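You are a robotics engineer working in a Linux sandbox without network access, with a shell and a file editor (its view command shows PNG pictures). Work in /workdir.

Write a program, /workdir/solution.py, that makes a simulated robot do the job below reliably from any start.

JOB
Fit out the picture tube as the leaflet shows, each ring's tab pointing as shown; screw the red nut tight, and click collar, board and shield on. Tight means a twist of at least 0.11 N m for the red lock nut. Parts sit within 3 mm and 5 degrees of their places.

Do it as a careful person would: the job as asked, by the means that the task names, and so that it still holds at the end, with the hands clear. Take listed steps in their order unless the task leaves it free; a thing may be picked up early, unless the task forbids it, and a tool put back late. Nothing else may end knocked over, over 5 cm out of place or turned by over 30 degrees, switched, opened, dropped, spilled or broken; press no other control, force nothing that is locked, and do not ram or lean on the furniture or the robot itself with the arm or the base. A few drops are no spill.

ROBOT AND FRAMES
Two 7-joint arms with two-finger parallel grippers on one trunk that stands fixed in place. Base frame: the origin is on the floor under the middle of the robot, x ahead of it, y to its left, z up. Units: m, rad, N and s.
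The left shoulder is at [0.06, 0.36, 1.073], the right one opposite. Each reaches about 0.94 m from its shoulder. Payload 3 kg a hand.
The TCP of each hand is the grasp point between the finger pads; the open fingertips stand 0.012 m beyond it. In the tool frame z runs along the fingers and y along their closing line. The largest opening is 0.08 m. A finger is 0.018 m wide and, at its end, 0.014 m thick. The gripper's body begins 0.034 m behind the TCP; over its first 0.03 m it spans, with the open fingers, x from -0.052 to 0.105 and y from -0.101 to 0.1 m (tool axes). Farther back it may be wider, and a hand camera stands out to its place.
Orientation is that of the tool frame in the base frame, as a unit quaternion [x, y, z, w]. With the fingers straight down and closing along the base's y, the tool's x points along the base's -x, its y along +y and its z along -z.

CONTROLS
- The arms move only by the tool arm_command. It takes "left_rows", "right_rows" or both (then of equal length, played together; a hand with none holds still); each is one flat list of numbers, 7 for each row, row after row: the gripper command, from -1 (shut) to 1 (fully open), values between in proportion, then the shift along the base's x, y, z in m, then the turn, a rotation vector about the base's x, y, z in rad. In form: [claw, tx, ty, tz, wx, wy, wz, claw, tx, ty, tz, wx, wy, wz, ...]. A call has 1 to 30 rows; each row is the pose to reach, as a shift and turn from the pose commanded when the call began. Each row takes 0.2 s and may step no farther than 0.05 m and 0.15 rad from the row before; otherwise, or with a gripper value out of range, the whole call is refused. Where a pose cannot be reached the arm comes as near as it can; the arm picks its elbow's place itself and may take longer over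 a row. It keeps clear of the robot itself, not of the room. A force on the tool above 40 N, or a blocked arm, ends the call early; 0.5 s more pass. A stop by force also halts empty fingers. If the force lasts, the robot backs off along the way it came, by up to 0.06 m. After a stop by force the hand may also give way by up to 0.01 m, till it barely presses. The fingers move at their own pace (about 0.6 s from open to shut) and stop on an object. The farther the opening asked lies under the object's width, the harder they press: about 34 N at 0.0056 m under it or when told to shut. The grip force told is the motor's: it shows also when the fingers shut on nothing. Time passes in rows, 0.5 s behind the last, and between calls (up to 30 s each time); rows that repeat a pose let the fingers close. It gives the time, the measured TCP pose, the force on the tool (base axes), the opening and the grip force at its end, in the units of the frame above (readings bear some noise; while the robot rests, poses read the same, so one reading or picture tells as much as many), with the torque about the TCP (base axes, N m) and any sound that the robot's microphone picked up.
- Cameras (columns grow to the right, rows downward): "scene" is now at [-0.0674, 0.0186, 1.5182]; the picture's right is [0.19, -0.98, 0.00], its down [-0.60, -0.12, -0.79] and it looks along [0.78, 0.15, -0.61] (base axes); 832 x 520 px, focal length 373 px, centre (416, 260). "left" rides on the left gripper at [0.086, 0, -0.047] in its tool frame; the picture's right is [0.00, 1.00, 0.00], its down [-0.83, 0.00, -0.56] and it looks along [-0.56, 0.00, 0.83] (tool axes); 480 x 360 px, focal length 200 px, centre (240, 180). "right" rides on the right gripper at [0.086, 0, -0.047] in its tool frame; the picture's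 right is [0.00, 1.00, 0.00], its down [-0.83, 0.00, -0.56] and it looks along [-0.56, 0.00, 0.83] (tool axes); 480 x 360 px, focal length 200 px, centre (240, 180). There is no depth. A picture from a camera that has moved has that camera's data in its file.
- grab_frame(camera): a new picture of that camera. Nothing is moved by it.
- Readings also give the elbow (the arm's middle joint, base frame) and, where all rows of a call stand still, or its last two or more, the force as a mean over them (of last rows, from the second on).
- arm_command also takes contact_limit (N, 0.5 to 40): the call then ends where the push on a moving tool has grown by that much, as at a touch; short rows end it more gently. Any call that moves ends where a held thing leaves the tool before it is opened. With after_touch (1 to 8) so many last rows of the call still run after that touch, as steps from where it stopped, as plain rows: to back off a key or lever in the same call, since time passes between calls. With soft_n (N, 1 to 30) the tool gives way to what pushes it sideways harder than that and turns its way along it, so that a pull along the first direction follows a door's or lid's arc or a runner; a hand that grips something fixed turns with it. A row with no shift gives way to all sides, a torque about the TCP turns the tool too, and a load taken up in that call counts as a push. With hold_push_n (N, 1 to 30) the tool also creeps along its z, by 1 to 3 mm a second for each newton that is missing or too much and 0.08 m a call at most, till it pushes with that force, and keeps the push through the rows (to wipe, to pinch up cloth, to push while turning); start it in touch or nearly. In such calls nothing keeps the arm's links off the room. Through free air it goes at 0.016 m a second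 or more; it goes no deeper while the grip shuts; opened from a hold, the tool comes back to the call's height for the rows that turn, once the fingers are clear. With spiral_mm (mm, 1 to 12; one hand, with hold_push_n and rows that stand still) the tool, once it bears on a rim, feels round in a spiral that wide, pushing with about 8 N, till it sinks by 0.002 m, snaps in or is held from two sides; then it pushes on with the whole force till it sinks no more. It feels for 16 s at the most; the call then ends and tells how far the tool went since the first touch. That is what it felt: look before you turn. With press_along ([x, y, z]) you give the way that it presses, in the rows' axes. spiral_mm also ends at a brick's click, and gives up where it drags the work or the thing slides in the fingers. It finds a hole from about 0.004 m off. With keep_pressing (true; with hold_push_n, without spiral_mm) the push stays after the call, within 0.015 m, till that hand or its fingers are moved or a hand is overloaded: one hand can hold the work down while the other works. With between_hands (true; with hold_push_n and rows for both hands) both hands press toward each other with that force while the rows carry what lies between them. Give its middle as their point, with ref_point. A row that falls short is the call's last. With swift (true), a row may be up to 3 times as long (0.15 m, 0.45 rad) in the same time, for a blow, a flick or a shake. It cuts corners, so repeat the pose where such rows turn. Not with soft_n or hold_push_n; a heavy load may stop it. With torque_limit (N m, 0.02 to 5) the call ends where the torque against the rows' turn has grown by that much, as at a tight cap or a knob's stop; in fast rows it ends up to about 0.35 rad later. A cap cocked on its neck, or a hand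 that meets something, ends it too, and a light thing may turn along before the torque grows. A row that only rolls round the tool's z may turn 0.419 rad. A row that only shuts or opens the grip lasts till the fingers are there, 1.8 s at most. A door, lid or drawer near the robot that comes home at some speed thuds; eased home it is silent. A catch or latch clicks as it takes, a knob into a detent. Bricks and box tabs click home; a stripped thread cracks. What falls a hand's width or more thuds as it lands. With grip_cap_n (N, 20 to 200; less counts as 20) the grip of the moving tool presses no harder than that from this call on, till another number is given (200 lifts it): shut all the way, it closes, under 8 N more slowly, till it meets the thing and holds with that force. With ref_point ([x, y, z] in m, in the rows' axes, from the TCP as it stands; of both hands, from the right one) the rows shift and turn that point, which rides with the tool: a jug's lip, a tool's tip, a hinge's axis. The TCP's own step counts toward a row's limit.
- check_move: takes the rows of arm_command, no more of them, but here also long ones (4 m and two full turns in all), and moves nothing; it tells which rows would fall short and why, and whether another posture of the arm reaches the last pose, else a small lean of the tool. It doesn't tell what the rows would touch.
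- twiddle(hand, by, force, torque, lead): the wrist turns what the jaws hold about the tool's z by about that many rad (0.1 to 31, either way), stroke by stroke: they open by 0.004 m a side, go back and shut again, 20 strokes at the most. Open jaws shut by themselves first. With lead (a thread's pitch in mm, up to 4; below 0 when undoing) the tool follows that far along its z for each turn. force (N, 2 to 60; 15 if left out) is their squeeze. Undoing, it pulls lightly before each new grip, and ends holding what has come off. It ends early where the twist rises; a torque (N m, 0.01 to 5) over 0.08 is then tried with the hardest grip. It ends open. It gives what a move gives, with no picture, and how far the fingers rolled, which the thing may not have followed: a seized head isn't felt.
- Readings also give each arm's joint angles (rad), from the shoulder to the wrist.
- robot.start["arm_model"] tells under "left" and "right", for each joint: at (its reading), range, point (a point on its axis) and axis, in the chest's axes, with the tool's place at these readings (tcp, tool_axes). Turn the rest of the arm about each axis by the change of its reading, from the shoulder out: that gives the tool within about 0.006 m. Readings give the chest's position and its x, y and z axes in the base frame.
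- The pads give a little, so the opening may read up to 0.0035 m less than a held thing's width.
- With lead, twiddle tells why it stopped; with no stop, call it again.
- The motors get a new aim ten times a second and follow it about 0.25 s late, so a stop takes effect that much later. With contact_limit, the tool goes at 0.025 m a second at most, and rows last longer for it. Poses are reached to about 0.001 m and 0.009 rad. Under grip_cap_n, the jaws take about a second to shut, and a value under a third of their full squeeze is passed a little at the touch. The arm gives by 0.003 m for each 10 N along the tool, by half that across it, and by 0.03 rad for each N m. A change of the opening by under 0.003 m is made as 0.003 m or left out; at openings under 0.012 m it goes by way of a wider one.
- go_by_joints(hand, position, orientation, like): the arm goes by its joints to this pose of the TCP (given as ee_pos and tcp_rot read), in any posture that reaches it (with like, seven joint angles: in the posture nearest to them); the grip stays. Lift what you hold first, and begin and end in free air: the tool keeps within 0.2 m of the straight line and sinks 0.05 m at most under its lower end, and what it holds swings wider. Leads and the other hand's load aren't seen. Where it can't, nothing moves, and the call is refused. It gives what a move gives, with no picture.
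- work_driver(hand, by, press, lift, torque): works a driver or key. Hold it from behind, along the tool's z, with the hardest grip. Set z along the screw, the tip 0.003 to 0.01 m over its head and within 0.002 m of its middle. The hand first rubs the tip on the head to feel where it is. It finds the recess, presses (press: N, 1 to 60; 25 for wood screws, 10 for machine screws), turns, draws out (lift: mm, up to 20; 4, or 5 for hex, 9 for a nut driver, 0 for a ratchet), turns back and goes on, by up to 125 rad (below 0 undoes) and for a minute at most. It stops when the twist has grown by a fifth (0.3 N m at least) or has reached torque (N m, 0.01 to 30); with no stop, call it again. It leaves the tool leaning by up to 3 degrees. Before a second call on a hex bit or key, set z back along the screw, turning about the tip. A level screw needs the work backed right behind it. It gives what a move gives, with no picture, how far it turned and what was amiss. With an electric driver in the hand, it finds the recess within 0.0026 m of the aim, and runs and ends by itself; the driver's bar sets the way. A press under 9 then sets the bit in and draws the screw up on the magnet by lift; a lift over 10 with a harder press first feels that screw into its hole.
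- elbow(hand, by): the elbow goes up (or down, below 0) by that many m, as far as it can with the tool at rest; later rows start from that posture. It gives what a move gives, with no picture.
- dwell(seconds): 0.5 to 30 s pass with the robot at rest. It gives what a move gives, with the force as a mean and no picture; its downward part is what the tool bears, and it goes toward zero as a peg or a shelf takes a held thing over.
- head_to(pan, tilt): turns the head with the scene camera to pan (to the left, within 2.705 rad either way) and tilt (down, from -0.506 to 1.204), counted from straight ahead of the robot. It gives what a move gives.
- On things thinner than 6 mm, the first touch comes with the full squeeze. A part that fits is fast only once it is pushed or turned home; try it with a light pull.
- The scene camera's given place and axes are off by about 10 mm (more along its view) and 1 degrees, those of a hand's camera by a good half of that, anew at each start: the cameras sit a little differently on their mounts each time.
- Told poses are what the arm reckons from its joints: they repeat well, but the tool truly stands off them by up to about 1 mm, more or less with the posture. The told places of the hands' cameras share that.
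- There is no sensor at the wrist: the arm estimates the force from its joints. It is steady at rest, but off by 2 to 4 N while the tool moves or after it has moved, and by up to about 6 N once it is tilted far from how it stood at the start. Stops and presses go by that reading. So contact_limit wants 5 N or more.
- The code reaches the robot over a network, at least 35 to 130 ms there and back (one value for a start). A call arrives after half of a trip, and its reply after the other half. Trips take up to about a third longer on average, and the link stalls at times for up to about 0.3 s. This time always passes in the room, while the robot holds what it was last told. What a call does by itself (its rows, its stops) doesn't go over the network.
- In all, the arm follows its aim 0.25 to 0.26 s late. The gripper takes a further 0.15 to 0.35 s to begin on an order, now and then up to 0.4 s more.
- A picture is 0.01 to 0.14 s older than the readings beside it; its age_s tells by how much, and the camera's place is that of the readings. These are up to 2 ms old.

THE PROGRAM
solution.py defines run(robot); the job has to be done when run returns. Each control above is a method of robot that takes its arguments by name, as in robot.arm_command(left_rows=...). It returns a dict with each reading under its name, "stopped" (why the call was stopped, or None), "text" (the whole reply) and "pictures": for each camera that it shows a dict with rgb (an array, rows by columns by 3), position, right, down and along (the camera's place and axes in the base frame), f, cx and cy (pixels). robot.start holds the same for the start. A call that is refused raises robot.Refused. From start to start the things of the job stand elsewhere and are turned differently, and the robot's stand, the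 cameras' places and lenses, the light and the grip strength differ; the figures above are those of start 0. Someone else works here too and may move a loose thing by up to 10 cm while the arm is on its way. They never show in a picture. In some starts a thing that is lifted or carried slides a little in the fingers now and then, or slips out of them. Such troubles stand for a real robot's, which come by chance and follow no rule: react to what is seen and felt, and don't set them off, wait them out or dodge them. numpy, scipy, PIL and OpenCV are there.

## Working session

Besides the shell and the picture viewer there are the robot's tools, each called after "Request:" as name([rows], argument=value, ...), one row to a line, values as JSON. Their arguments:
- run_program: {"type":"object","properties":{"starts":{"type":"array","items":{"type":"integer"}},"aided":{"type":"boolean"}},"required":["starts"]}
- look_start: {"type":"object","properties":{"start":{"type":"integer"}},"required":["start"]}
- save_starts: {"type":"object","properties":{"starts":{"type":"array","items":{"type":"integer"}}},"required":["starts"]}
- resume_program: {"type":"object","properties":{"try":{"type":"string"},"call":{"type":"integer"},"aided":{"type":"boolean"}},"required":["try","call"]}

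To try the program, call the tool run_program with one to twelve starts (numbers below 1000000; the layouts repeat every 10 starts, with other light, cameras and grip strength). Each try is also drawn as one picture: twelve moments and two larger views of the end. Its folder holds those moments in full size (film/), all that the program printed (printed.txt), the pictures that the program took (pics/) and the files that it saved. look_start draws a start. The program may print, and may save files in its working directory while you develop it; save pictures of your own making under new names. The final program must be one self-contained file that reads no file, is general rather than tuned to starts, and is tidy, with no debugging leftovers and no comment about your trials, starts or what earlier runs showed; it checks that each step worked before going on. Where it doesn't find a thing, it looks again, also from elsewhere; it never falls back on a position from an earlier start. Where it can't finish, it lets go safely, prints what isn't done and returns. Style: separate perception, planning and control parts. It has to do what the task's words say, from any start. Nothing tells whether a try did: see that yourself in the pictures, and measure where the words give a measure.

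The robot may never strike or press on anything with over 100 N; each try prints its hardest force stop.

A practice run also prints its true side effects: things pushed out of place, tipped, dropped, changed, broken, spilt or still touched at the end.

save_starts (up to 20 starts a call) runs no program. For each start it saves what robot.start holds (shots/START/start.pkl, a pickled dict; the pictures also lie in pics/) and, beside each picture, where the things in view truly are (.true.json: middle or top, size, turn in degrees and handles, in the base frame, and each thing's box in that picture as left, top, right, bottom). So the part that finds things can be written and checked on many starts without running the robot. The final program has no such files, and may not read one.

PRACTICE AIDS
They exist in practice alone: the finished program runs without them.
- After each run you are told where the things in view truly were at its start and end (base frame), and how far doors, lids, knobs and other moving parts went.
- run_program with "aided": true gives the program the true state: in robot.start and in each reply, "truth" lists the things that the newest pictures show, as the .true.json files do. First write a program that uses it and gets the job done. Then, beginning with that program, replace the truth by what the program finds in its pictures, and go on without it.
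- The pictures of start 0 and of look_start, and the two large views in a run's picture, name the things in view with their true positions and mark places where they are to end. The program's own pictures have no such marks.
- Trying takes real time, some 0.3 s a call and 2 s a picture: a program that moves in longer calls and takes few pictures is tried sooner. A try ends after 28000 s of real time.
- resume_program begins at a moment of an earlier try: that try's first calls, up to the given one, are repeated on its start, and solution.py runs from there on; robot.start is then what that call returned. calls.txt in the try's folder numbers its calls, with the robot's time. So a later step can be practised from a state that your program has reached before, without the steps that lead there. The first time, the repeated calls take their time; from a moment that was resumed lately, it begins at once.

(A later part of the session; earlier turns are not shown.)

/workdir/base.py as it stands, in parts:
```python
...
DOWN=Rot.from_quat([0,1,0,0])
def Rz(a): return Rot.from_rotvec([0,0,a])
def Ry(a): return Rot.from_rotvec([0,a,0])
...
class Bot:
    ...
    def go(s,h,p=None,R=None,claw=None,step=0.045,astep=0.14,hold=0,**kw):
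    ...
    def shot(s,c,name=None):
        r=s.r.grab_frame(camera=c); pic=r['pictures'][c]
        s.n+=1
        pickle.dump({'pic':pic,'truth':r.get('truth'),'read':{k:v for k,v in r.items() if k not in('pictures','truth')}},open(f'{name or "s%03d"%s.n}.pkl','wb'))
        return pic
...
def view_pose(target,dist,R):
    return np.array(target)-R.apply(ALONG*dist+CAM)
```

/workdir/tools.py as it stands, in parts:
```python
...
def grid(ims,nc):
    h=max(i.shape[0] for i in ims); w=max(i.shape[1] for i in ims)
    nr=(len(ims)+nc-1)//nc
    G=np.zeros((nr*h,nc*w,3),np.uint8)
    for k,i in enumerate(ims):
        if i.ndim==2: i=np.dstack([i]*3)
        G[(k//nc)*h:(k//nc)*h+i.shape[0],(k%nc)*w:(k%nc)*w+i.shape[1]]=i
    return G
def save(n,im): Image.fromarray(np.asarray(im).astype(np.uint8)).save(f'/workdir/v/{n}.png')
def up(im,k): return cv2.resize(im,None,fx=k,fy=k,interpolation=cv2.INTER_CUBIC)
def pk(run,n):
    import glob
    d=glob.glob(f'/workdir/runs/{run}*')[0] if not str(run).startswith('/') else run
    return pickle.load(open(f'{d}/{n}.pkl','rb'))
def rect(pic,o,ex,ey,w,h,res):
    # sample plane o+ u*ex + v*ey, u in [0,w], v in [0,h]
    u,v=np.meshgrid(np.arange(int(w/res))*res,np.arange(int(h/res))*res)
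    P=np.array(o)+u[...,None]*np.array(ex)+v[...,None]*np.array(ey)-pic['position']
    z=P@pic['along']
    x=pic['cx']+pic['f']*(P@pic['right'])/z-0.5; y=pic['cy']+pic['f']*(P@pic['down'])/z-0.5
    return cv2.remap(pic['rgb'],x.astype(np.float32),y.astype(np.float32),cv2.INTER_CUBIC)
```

View /workdir/v/a.png

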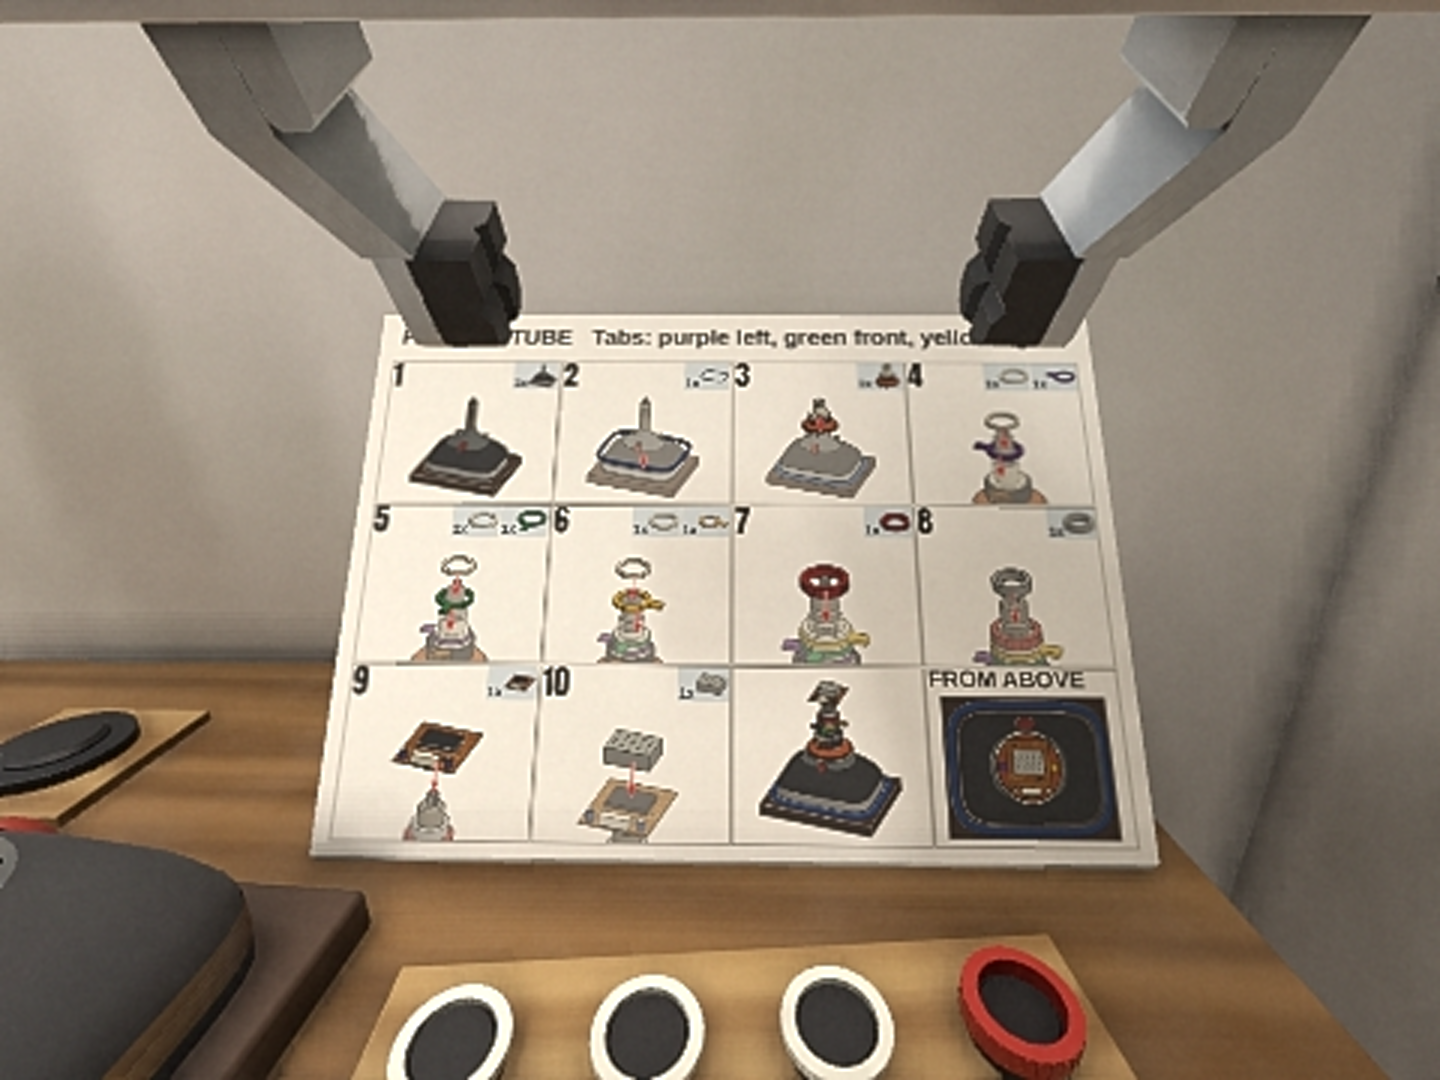

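View /workdir/v/b.png

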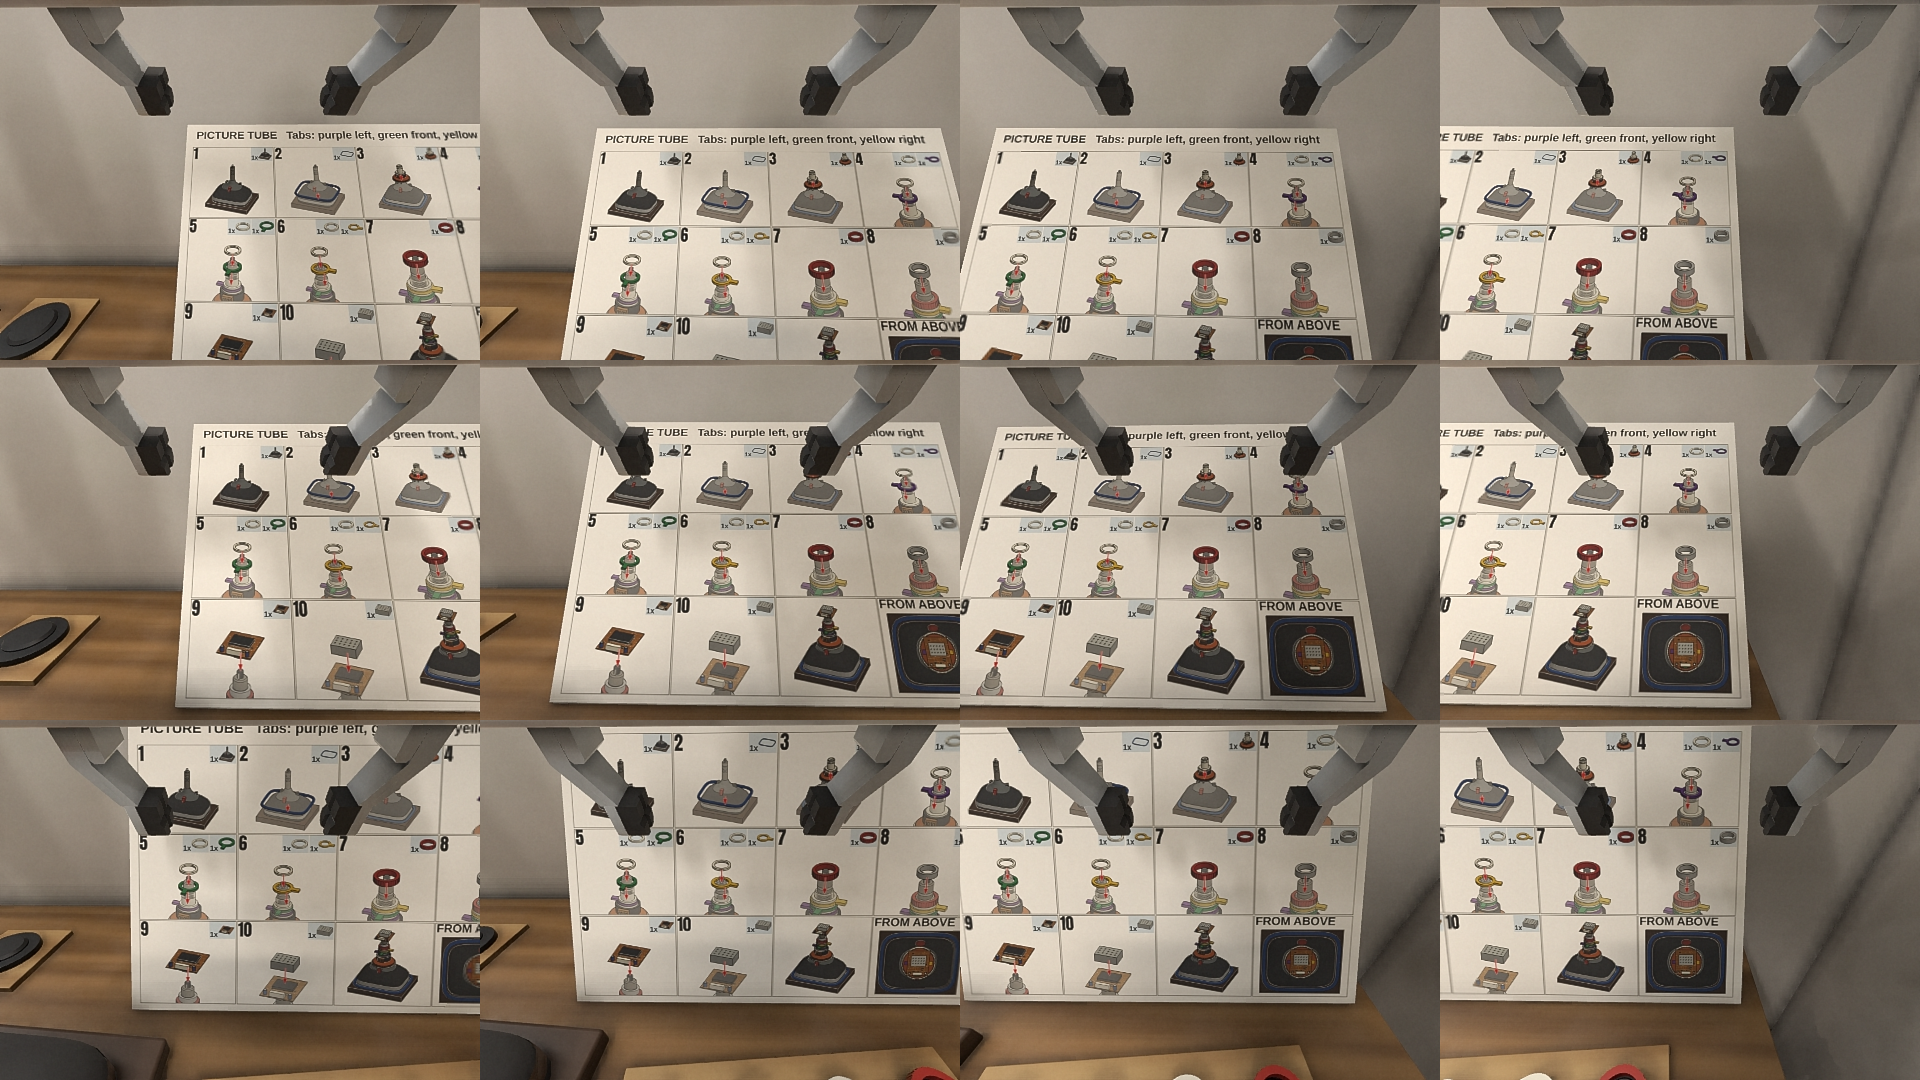

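```bash
cd /workdir; cat >> tools.py <<'E'
def ray(pic,u,v):
    d=pic['along']+(u+0.5-pic['cx'])/pic['f']*pic['right']+(v+0.5-pic['cy'])/pic['f']*pic['down']
    return d/np.linalg.norm(d)
def tri(obs):
    A=np.zeros((3,3)); b=np.zeros(3)
    for pic,u,v in obs:
        d=ray(pic,u,v); M=np.eye(3)-np.outer(d,d); A+=M; b+=M@pic['position']
    return np.linalg.solve(A,b)
def proj(pic,P):
    P=np.asarray(P,float)-pic['position']; z=P@pic['along']
    return np.stack([pic['cx']+pic['f']*(P@pic['right'])/z-0.5,pic['cy']+pic['f']*(P@pic['down'])/z-0.5],-1)
E
python3 -c "
from tools import *
a=pk('003','l11')['pic']; b=pk('003','l12')['pic']
s=cv2.SIFT_create()
ka,da=s.detectAndCompute(a['rgb'],None); kb,db=s.detectAndCompute(b['rgb'],None)
m=[x for x,y in cv2.BFMatcher().knnMatch(da,db,k=2) if x.distance<0.6*y.distance]
P=np.array([tri([(a,*ka[x.queryIdx].pt),(b,*kb[x.trainIdx].pt)]) for x in m if abs(ka[x.queryIdx].pt[0]-kb[x.trainIdx].pt[0])>20])
P=P[(abs(P[:,0]-0.92)<0.1)&(P[:,2]>0.87)]
print(len(P),P.min(0),P.max(0))
A=np.c_[P[:,1:],np.ones(len(P))]
c=np.linalg.lstsq(A,P[:,0],rcond=None)[0]; print(c,np.std(A@c-P[:,0]), c@[0,0.86,1],c@[0,1.125,1])
"
```

```text
130 [ 0.83087522 -0.25024019  0.87004149] [0.99187735 0.11606492 1.1094075 ]
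[0.01502854 0.48899005 0.43149366] 0.018736977018358764 0.8520251027658773 0.981607466477632
```

```bash
cd /workdir; python3 -c "
from tools import *
a=pk('003','l11')['pic']; b=pk('003','l12')['pic']
s=cv2.SIFT_create()
ka,da=s.detectAndCompute(a['rgb'],None); kb,db=s.detectAndCompute(b['rgb'],None)
m=[x for x,y in cv2.BFMatcher().knnMatch(da,db,k=2) if x.distance<0.6*y.distance]
P=np.array([tri([(a,*ka[x.queryIdx].pt),(b,*kb[x.trainIdx].pt)]) for x in m if abs(ka[x.queryIdx].pt[0]-kb[x.trainIdx].pt[0])>20])
P=P[(abs(P[:,0]-0.92)<0.1)&(P[:,2]>0.87)]
for t in (0.03,0.01,0.005,0.003):
  A=np.c_[P[:,1:],np.ones(len(P))]
  c=np.linalg.lstsq(A,P[:,0],rcond=None)[0]; P=P[abs(A@c-P[:,0])<t]
print(len(P),c, c@[0,0.86,1],c@[0,1.125,1])
"
cat > exp.py <<'E'
def run(robot):
    b=Bot(robot)
    b.go('left',[0.5,0.42,1.25],DOWN)
    lean=np.radians(30)
    def lp(y,z): return np.array([0.842+(z-0.86)*0.57,y,z])
    R=Ry(-np.radians(26))*DOWN
    b.go('right',view_pose(lp(-0.075,1.05),0.25,R),R)
    for i,z in enumerate((1.06,0.985,0.915)):
        for j,y in enumerate((0.06,-0.025,-0.125,-0.225)):
            R=Ry(-np.radians([26,26,14][i]))*DOWN
            b.go('right',view_pose(lp(y,z),0.125,R),R,contact_limit=8)
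            b.shot('right',f'l{i}{j}')
    b.go('right',[0.6,-0.1,1.15],DOWN)
    # parts
    T={t['name']:t for t in robot.start['truth']}
    def around(h,name,c,views):
        for k,(az,tilt,dist) in enumerate(views):
            R=Rz(np.radians(az))*Ry(-np.radians(tilt))*DOWN
            p=view_pose(c,dist,R)
            b.go(h,p,R)
            b.shot(h,f'{name}{k}')
    around('right','ring',[0.677,-0.051,0.878],[(0,-34,0.2),(0,-34,0.14),(0,0,0.16)])
    b.go('right',[0.62,-0.15,1.05],DOWN)
    around('right','nut',[0.727,-0.181,0.878],[(0,-34,0.14),(0,0,0.14),(-50,0,0.14)])
    b.go('right',[0.6,-0.25,1.05],DOWN)
    around('right','shield',[0.588,-0.262,0.867],[(0,-34,0.14),(0,0,0.13),(0,30,0.13),(60,20,0.13)])
    b.go('right',[0.5,-0.3,1.2],DOWN)
    around('left','tube',[0.728,0.195,1.07],[(0,-34,0.25),(0,-34,0.14),(0,0,0.13),(0,35,0.13),(-60,35,0.13),(-60,0,0.13)])
    b.go('left',[0.6,0.3,1.2],DOWN)
    around('left','tubelow',[0.728,0.195,0.98],[(0,35,0.25),(-60,35,0.25),(-60,45,0.2)])
    b.go('left',[0.6,0.4,1.2],DOWN)
    around('left','yoke',[0.704,0.483,0.92],[(0,-34,0.25),(0,-34,0.15),(0,0,0.15),(0,35,0.15),(40,20,0.15)])
    b.go('left',[0.75,0.42,1.1],DOWN)
    around('left','board',[0.827,0.472,0.875],[(0,-20,0.2),(0,-10,0.16),(40,0,0.16),(80,10,0.15)])
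    b.go('left',[0.7,0.4,1.15],DOWN)
E
cat base.py exp.py > solution.py
```

```text
122 [0.02623677 0.58417896 0.34529237] 0.8476862717565097 1.0024936961985604
```

Request:
run_program(starts=[1], aided=true)

```text
start 1: the program ran to its end; ended at 101 s after 90 calls; force stops 0; side effects: none; picture: runs/004_start1/film.png
truly, at the start (base frame, m): picture tube middle [0.728, 0.195, 0.968], turned -94.0 degrees; blue degaussing coil middle [0.674, 0.44, 0.865], turned 84.0 degrees; deflection yoke middle [0.704, 0.483, 0.898], turned -58.0 degrees; purple magnet ring middle [0.672, 0.016, 0.878], turned -86.0 degrees; white spacer middle [0.747, 0.021, 0.878], turned -86.0 degrees; green magnet ring middle [0.677, -0.051, 0.878], turned -86.0 degrees; white spacer middle [0.752, -0.045, 0.878], turned -86.0 degrees; yellow magnet ring middle [0.681, -0.117, 0.878], turned -86.0 degrees; white spacer middle [0.756, -0.112, 0.878], turned -86.0 degrees; red lock nut middle [0.761, -0.179, 0.88], turned 4.0 degrees; steel neck collar middle [0.693, -0.183, 0.88], turned 4.0 degrees; brown neck board middle [0.827, 0.472, 0.871], turned 143.0 degrees; tin shield middle [0.588, -0.262, 0.867], turned -68.0 degrees; ring board middle [0.699, -0.082, 0.869], turned -86.0 degrees; leaflet middle [0.936, -0.075, 0.993], turned -90.0 degrees
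truly, at the end (base frame, m): picture tube middle [0.728, 0.195, 0.968], turned -94.0 degrees; blue degaussing coil middle [0.674, 0.44, 0.865], turned 84.0 degrees; deflection yoke middle [0.704, 0.483, 0.898], turned -58.0 degrees; purple magnet ring middle [0.672, 0.016, 0.878], turned -86.0 degrees; white spacer middle [0.747, 0.021, 0.878], turned -86.0 degrees; green magnet ring middle [0.677, -0.051, 0.878], turned -86.0 degrees; white spacer middle [0.752, -0.045, 0.878], turned -86.0 degrees; yellow magnet ring middle [0.681, -0.117, 0.878], turned -86.0 degrees; white spacer middle [0.756, -0.112, 0.878], turned -86.0 degrees; red lock nut middle [0.761, -0.179, 0.88], turned 4.0 degrees; steel neck collar middle [0.693, -0.183, 0.88], turned 4.0 degrees; brown neck board middle [0.827, 0.472, 0.871], turned 143.0 degrees; tin shield middle [0.588, -0.262, 0.867], turned -68.0 degrees; small spray bottle middle [0.72, 0.65, 0.972], turned 90.0 degrees; yoke rest middle [0.91, 0.335, 0.87], turned -90.0 degrees; board rest middle [0.91, 0.455, 0.868], turned -90.0 degrees
truly, parts that move: small spray bottle trigger turns from 0 (shut) to 20 (open) degrees: -0 at the start, -0 to -0 on the way, -0 at the end
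] 0.08 []
right go [ 0.6009 -0.262   0.9275] err [ 0.0006 -0.0002 -0.001 ] 0.007 None [0.7, -2.6, 0.2] 0.08 []
right go [ 0.5689 -0.262   0.9258] err [-0.0002  0.0006  0.0001] 0.009 None [2.5, 0.2, 0.5] 0.08 []
right go [ 0.5837 -0.2694  0.9282] err [-0.0006 -0.0012 -0.0007] 0.005 None [0.7, -0.2, 0.9] 0.08 []
right go [ 0.5 -0.3  1.2] err [0.0004 0.0001 0.    ] 0.013 None [-0.3, -1.7, -0.7] 0.08 []
left go [0.772  0.195  1.2329] err [-0.1044  0.0864  0.0073] 0.229 None [0.4, 0.0, 1.8] 0.08 []
left go [0.7725 0.195  1.1229] err [-0.1038  0.0843  0.114 ] 0.227 None [0.6, 0.4, 2.2] 0.08 []
left go [0.7409 0.195  1.1305] err [-0.0009  0.0013 -0.0002] 0.008 None [0.2, 0.9, 0.7] 0.08 []
left go [0.7039 0.195  1.1269] err [ 0.0013 -0.0013  0.0001] 0.007 None [3.0, 2.4, -0.3] 0.08 []
left go [0.7159 0.2159 1.1269] err [-0.0001  0.0006  0.0008] 0.008 None [-1.4, 2.2, 0.7] 0.08 []
left go [0.7344 0.1838 1.1305] err [-0.0003 -0.0007 -0.0011] 0.006 None [1.0, 0.8, 0.6] 0.08 []
left go [0.6 0.3 1.2] err [-0.0003  0.001  -0.0005] 0.006 None [2.8, 1.8, -0.5] 0.08 []
left go [0.5917 0.195  1.0795] err [-0.0002  0.0001  0.0018] 0.003 None [1.6, 2.3, -0.1] 0.08 []
left go [0.6598 0.3131 1.0795] err [ 0.0004  0.     -0.0009] 0.008 None [-0.7, 3.5, -1.3] 0.08 []
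left go [0.6768 0.2837 1.045 ] err [ 0.     -0.0001  0.0007] 0.007 None [0.7, 2.5, 0.5] 0.08 []
left go [0.6 0.4 1.2] err [ 0.     -0.0008 -0.0015] 0.006 None [1.5, 2.2, 2.5] 0.08 []
left go [0.748  0.483  1.0829] err [-0.0363 -0.0195  0.0283] 0.144 None [-0.1, -1.6, 1.1] 0.08 []
left go [0.7484 0.483  0.9829] err [-0.034  -0.018   0.1163] 0.136 None [-1.5, -2.3, 1.5] 0.08 []
left go [0.7056 0.483  0.997 ] err [ 0.0007 -0.0004 -0.0009] 0.009 None [0.2, 1.8, 0.8] 0.08 []
left go [0.6612 0.483  0.984 ] err [-0.001   0.0009  0.0009] 0.005 None [3.4, 1.1, 0.4] 0.08 []
left go [0.685  0.467  0.9929] err [ 0.0011 -0.0003 -0.0001] 0.001 None [-1.0, 0.6, -0.5] 0.08 []
left go [0.75 0.42 1.1 ] err [-0.0015  0.0007 -0.001 ] 0.002 None [1.0, 2.3, -1.7] 0.08 []
left go [0.8426 0.472  0.9953] err [-0.046  -0.0246  0.0504] 0.169 None [1.1, 0.9, 1.9] 0.08 []
left go [0.8379 0.472  0.9597] err [-0.0375 -0.0219  0.0761] 0.006 None [1.7, 2.8, 0.5] 0.08 []
left go [0.8239 0.4694 0.9603] err [-0.0006  0.0005 -0.0008] 0.008 None [1.5, -0.5, 0.6] 0.08 []
left go [0.825  0.4604 0.9511] err [ 0.0008 -0.0008  0.001 ] 0.007 None [1.9, -0.2, 0.0] 0.08 []
left go [0.7  0.4  1.15] err [-0.0004 -0.0001 -0.0009] 0.01 None [2.6, 0.5, -0.4] 0.08 []
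```

```bash
cd /workdir; python3 -c "
from tools import *
def cell(pic,y,z,w=0.11,h=0.1,res=0.00022):
    ey=-np.array([0.584,0,1]); ey/=np.linalg.norm(ey)
    c=np.array([0.8477+0.584*(z-0.86)+0.026*y,y,z])
    ex=np.array([0,-1,0.])
    return rect(pic,c-ex*w/2-ey*h/2,ex,ey,w,h,res)
ims=[]
for i,z in enumerate((1.06,0.985,0.905)):
    for j,y in enumerate((0.072,-0.025,-0.125,-0.222)):
        ims.append(cell(pk('004',f'l{i}{j}')['pic'],y,z))
save('a',grid(ims,4))
"
```

```text
(no output)
```

View /workdir/v/a.png

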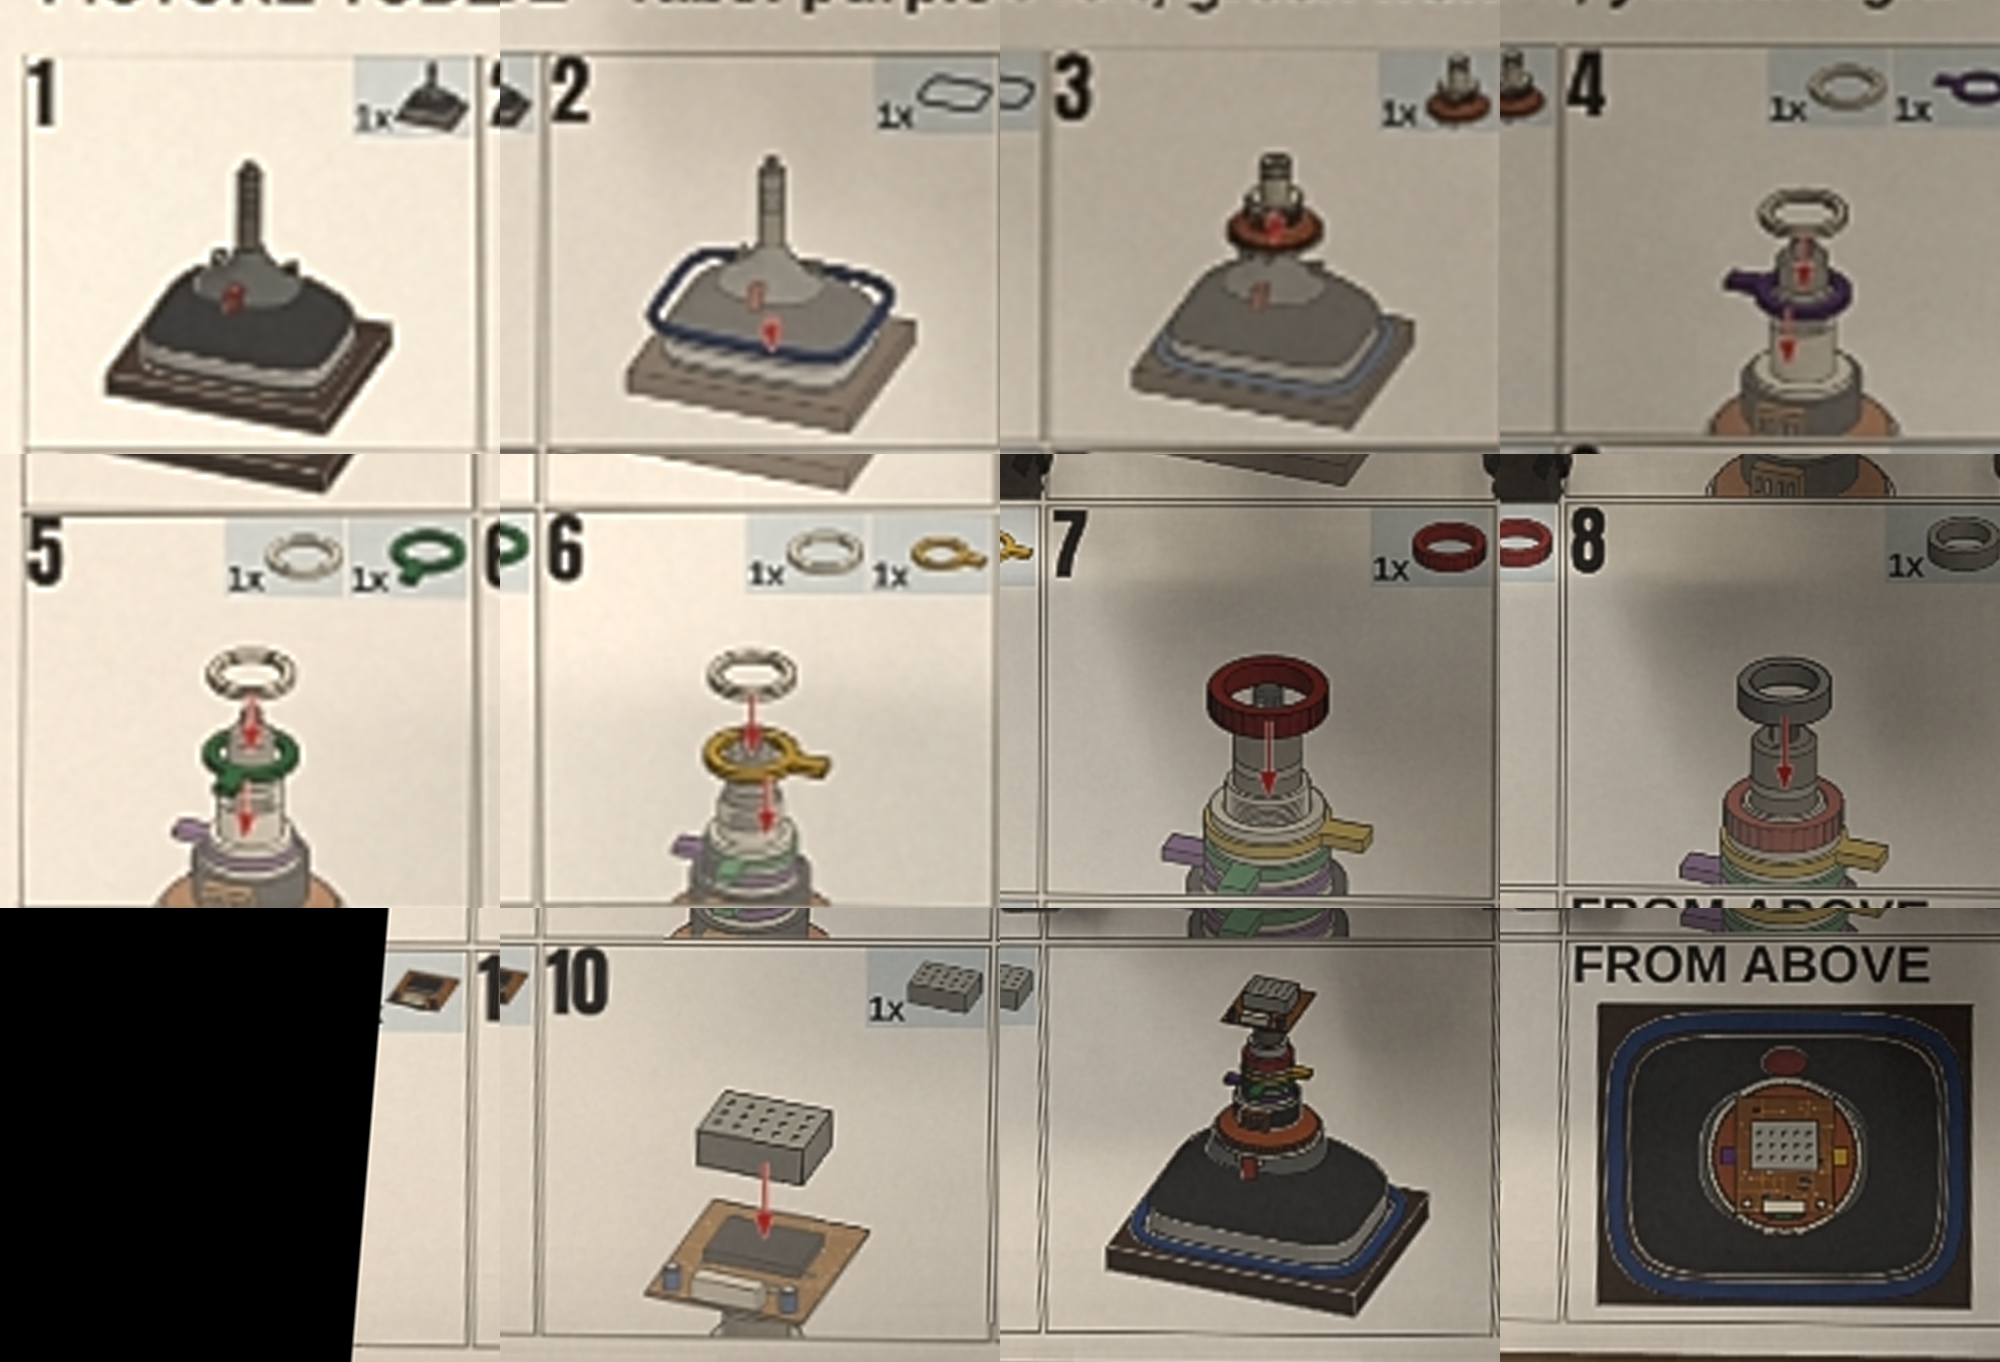

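```bash
cd /workdir; python3 -c "
from tools import *
def g(n): return up(pk('004',n)['pic']['rgb'][::-1,::-1],1.35)
save('a',grid([g(n) for n in ['ring0','ring1','ring2','nut0','nut1','nut2','shield0','shield1','shield2']],3))
save('b',grid([g(n) for n in ['tube0','tube2','tube3','tube4','tube5','tubelow0','tubelow1','tubelow2','shield3']],3))
save('c',grid([g(n) for n in ['yoke0','yoke1','yoke2','yoke3','yoke4','board0','board1','board2','board3']],3))
"; cat runs/004_start1/printed.txt | head -30
```

```text
left go [0.5  0.42 1.25] err [-0.0002  0.      0.0007] 0.005 None [1.7, 0.2, 1.3] 0.08 []
right go [ 0.8312 -0.075   1.1696] err [-0.0006 -0.0007  0.0008] 0.005 None [0.2, -2.1, -1.5] 0.08 []
right go [0.9454 0.06   1.1175] err [-0.0994 -0.1167  0.0451] 0.002 None [1.6, -1.4, -0.5] 0.08 []
right go [ 0.9454 -0.025   1.1175] err [-0.0991 -0.0319  0.0442] 0.002 None [0.6, -0.8, 0.9] 0.08 []
right go [ 0.9454 -0.125   1.1175] err [-0.0979  0.066   0.0431] 0.003 None [-0.4, 0.0, -0.3] 0.08 []
right go [ 0.9454 -0.225   1.1175] err [-0.0804  0.132   0.0335] 0.002 None [-0.8, 1.4, 0.5] 0.08 []
right go [0.9026 0.06   1.0425] err [-0.038  -0.1458  0.1025] 0.003 None [0.0, -1.5, -0.2] 0.08 []
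right go [ 0.9026 -0.025   1.0425] err [-0.0366 -0.057   0.0932] 0.003 None [0.6, -0.5, -0.2] 0.08 []
right go [ 0.9026 -0.125   1.0425] err [-0.0001  0.0003  0.0008] 0.003 None [-1.3, -0.1, 1.1] 0.08 []
right go [ 0.9026 -0.225   1.0425] err [ 0.0004 -0.0002 -0.0005] 0.002 None [0.3, 0.1, 0.0] 0.08 []
right go [0.8749 0.06   0.9735] err [ 0.0164 -0.1773  0.0418] 0.13 None [0.1, 0.1, -0.1] 0.08 []
right go [ 0.8749 -0.025   0.9735] err [ 0.0147 -0.0882  0.0401] 0.124 None [2.0, -1.3, 0.3] 0.08 []
right go [ 0.8749 -0.125   0.9735] err [ 0.0001 -0.0005  0.0006] 0.002 None [0.1, 0.5, 1.8] 0.08 []
right go [ 0.8749 -0.225   0.9735] err [0.0003 0.0004 0.0002] 0.004 None [-0.9, 0.9, 0.1] 0.08 []
right go [ 0.6  -0.1   1.15] err [-0.0003 -0.0003 -0.0015] 0.006 None [-0.3, -1.8, 0.2] 0.08 []
right go [ 0.7212 -0.051   0.9909] err [-0.0321 -0.0127  0.0394] 0.148 None [-0.8, -2.1, 0.0] 0.08 []
right go [ 0.7215 -0.051   0.9309] err [-0.0316 -0.0124  0.0947] 0.142 None [-0.3, -2.4, 1.4] 0.08 []
right go [ 0.673  -0.051   0.9633] err [-0.0002 -0.0005 -0.0009] 0.01 None [0.2, -1.2, 0.0] 0.08 []
right go [ 0.62 -0.15  1.05] err [-0.0003 -0.0004  0.0002] 0.011 None [0.7, -0.8, 0.5] 0.08 []
right go [ 0.7715 -0.181   0.9309] err [-0.0345  0.0072  0.0273] 0.139 None [-2.2, -2.9, 1.9] 0.08 []
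right go [ 0.7342 -0.181   0.9468] err [-0.0003  0.     -0.0012] 0.005 None [0.0, -0.5, 0.0] 0.08 []
right go [ 0.7317 -0.1866  0.9468] err [-0.0001 -0.0001  0.001 ] 0.008 None [-0.2, -0.6, 1.6] 0.08 []
right go [ 0.6  -0.25  1.05] err [ 0.      0.     -0.0003] 0.008 None [1.0, -0.9, 0.3] 0.08 []
right go [ 0.6325 -0.262   0.9199] err [-0.0003  0.0003  0.0011] 0.004 None [-2.0, -1.4, 1.3] 0.08 []
right go [ 0.6009 -0.262   0.9275] err [ 0.0006 -0.0002 -0.001 ] 0.007 None [0.7, -2.6, 0.2] 0.08 []
right go [ 0.5689 -0.262   0.9258] err [-0.0002  0.0006  0.0001] 0.009 None [2.5, 0.2, 0.5] 0.08 []
right go [ 0.5837 -0.2694  0.9282] err [-0.0006 -0.0012 -0.0007] 0.005 None [0.7, -0.2, 0.9] 0.08 []
right go [ 0.5 -0.3  1.2] err [0.0004 0.0001 0.    ] 0.013 None [-0.3, -1.7, -0.7] 0.08 []
left go [0.772  0.195  1.2329] err [-0.1044  0.0864  0.0073] 0.229 None [0.4, 0.0, 1.8] 0.08 []
left go [0.7725 0.195  1.1229] err [-0.1038  0.0843  0.114 ] 0.227 None [0.6, 0.4, 2.2] 0.08 []
```

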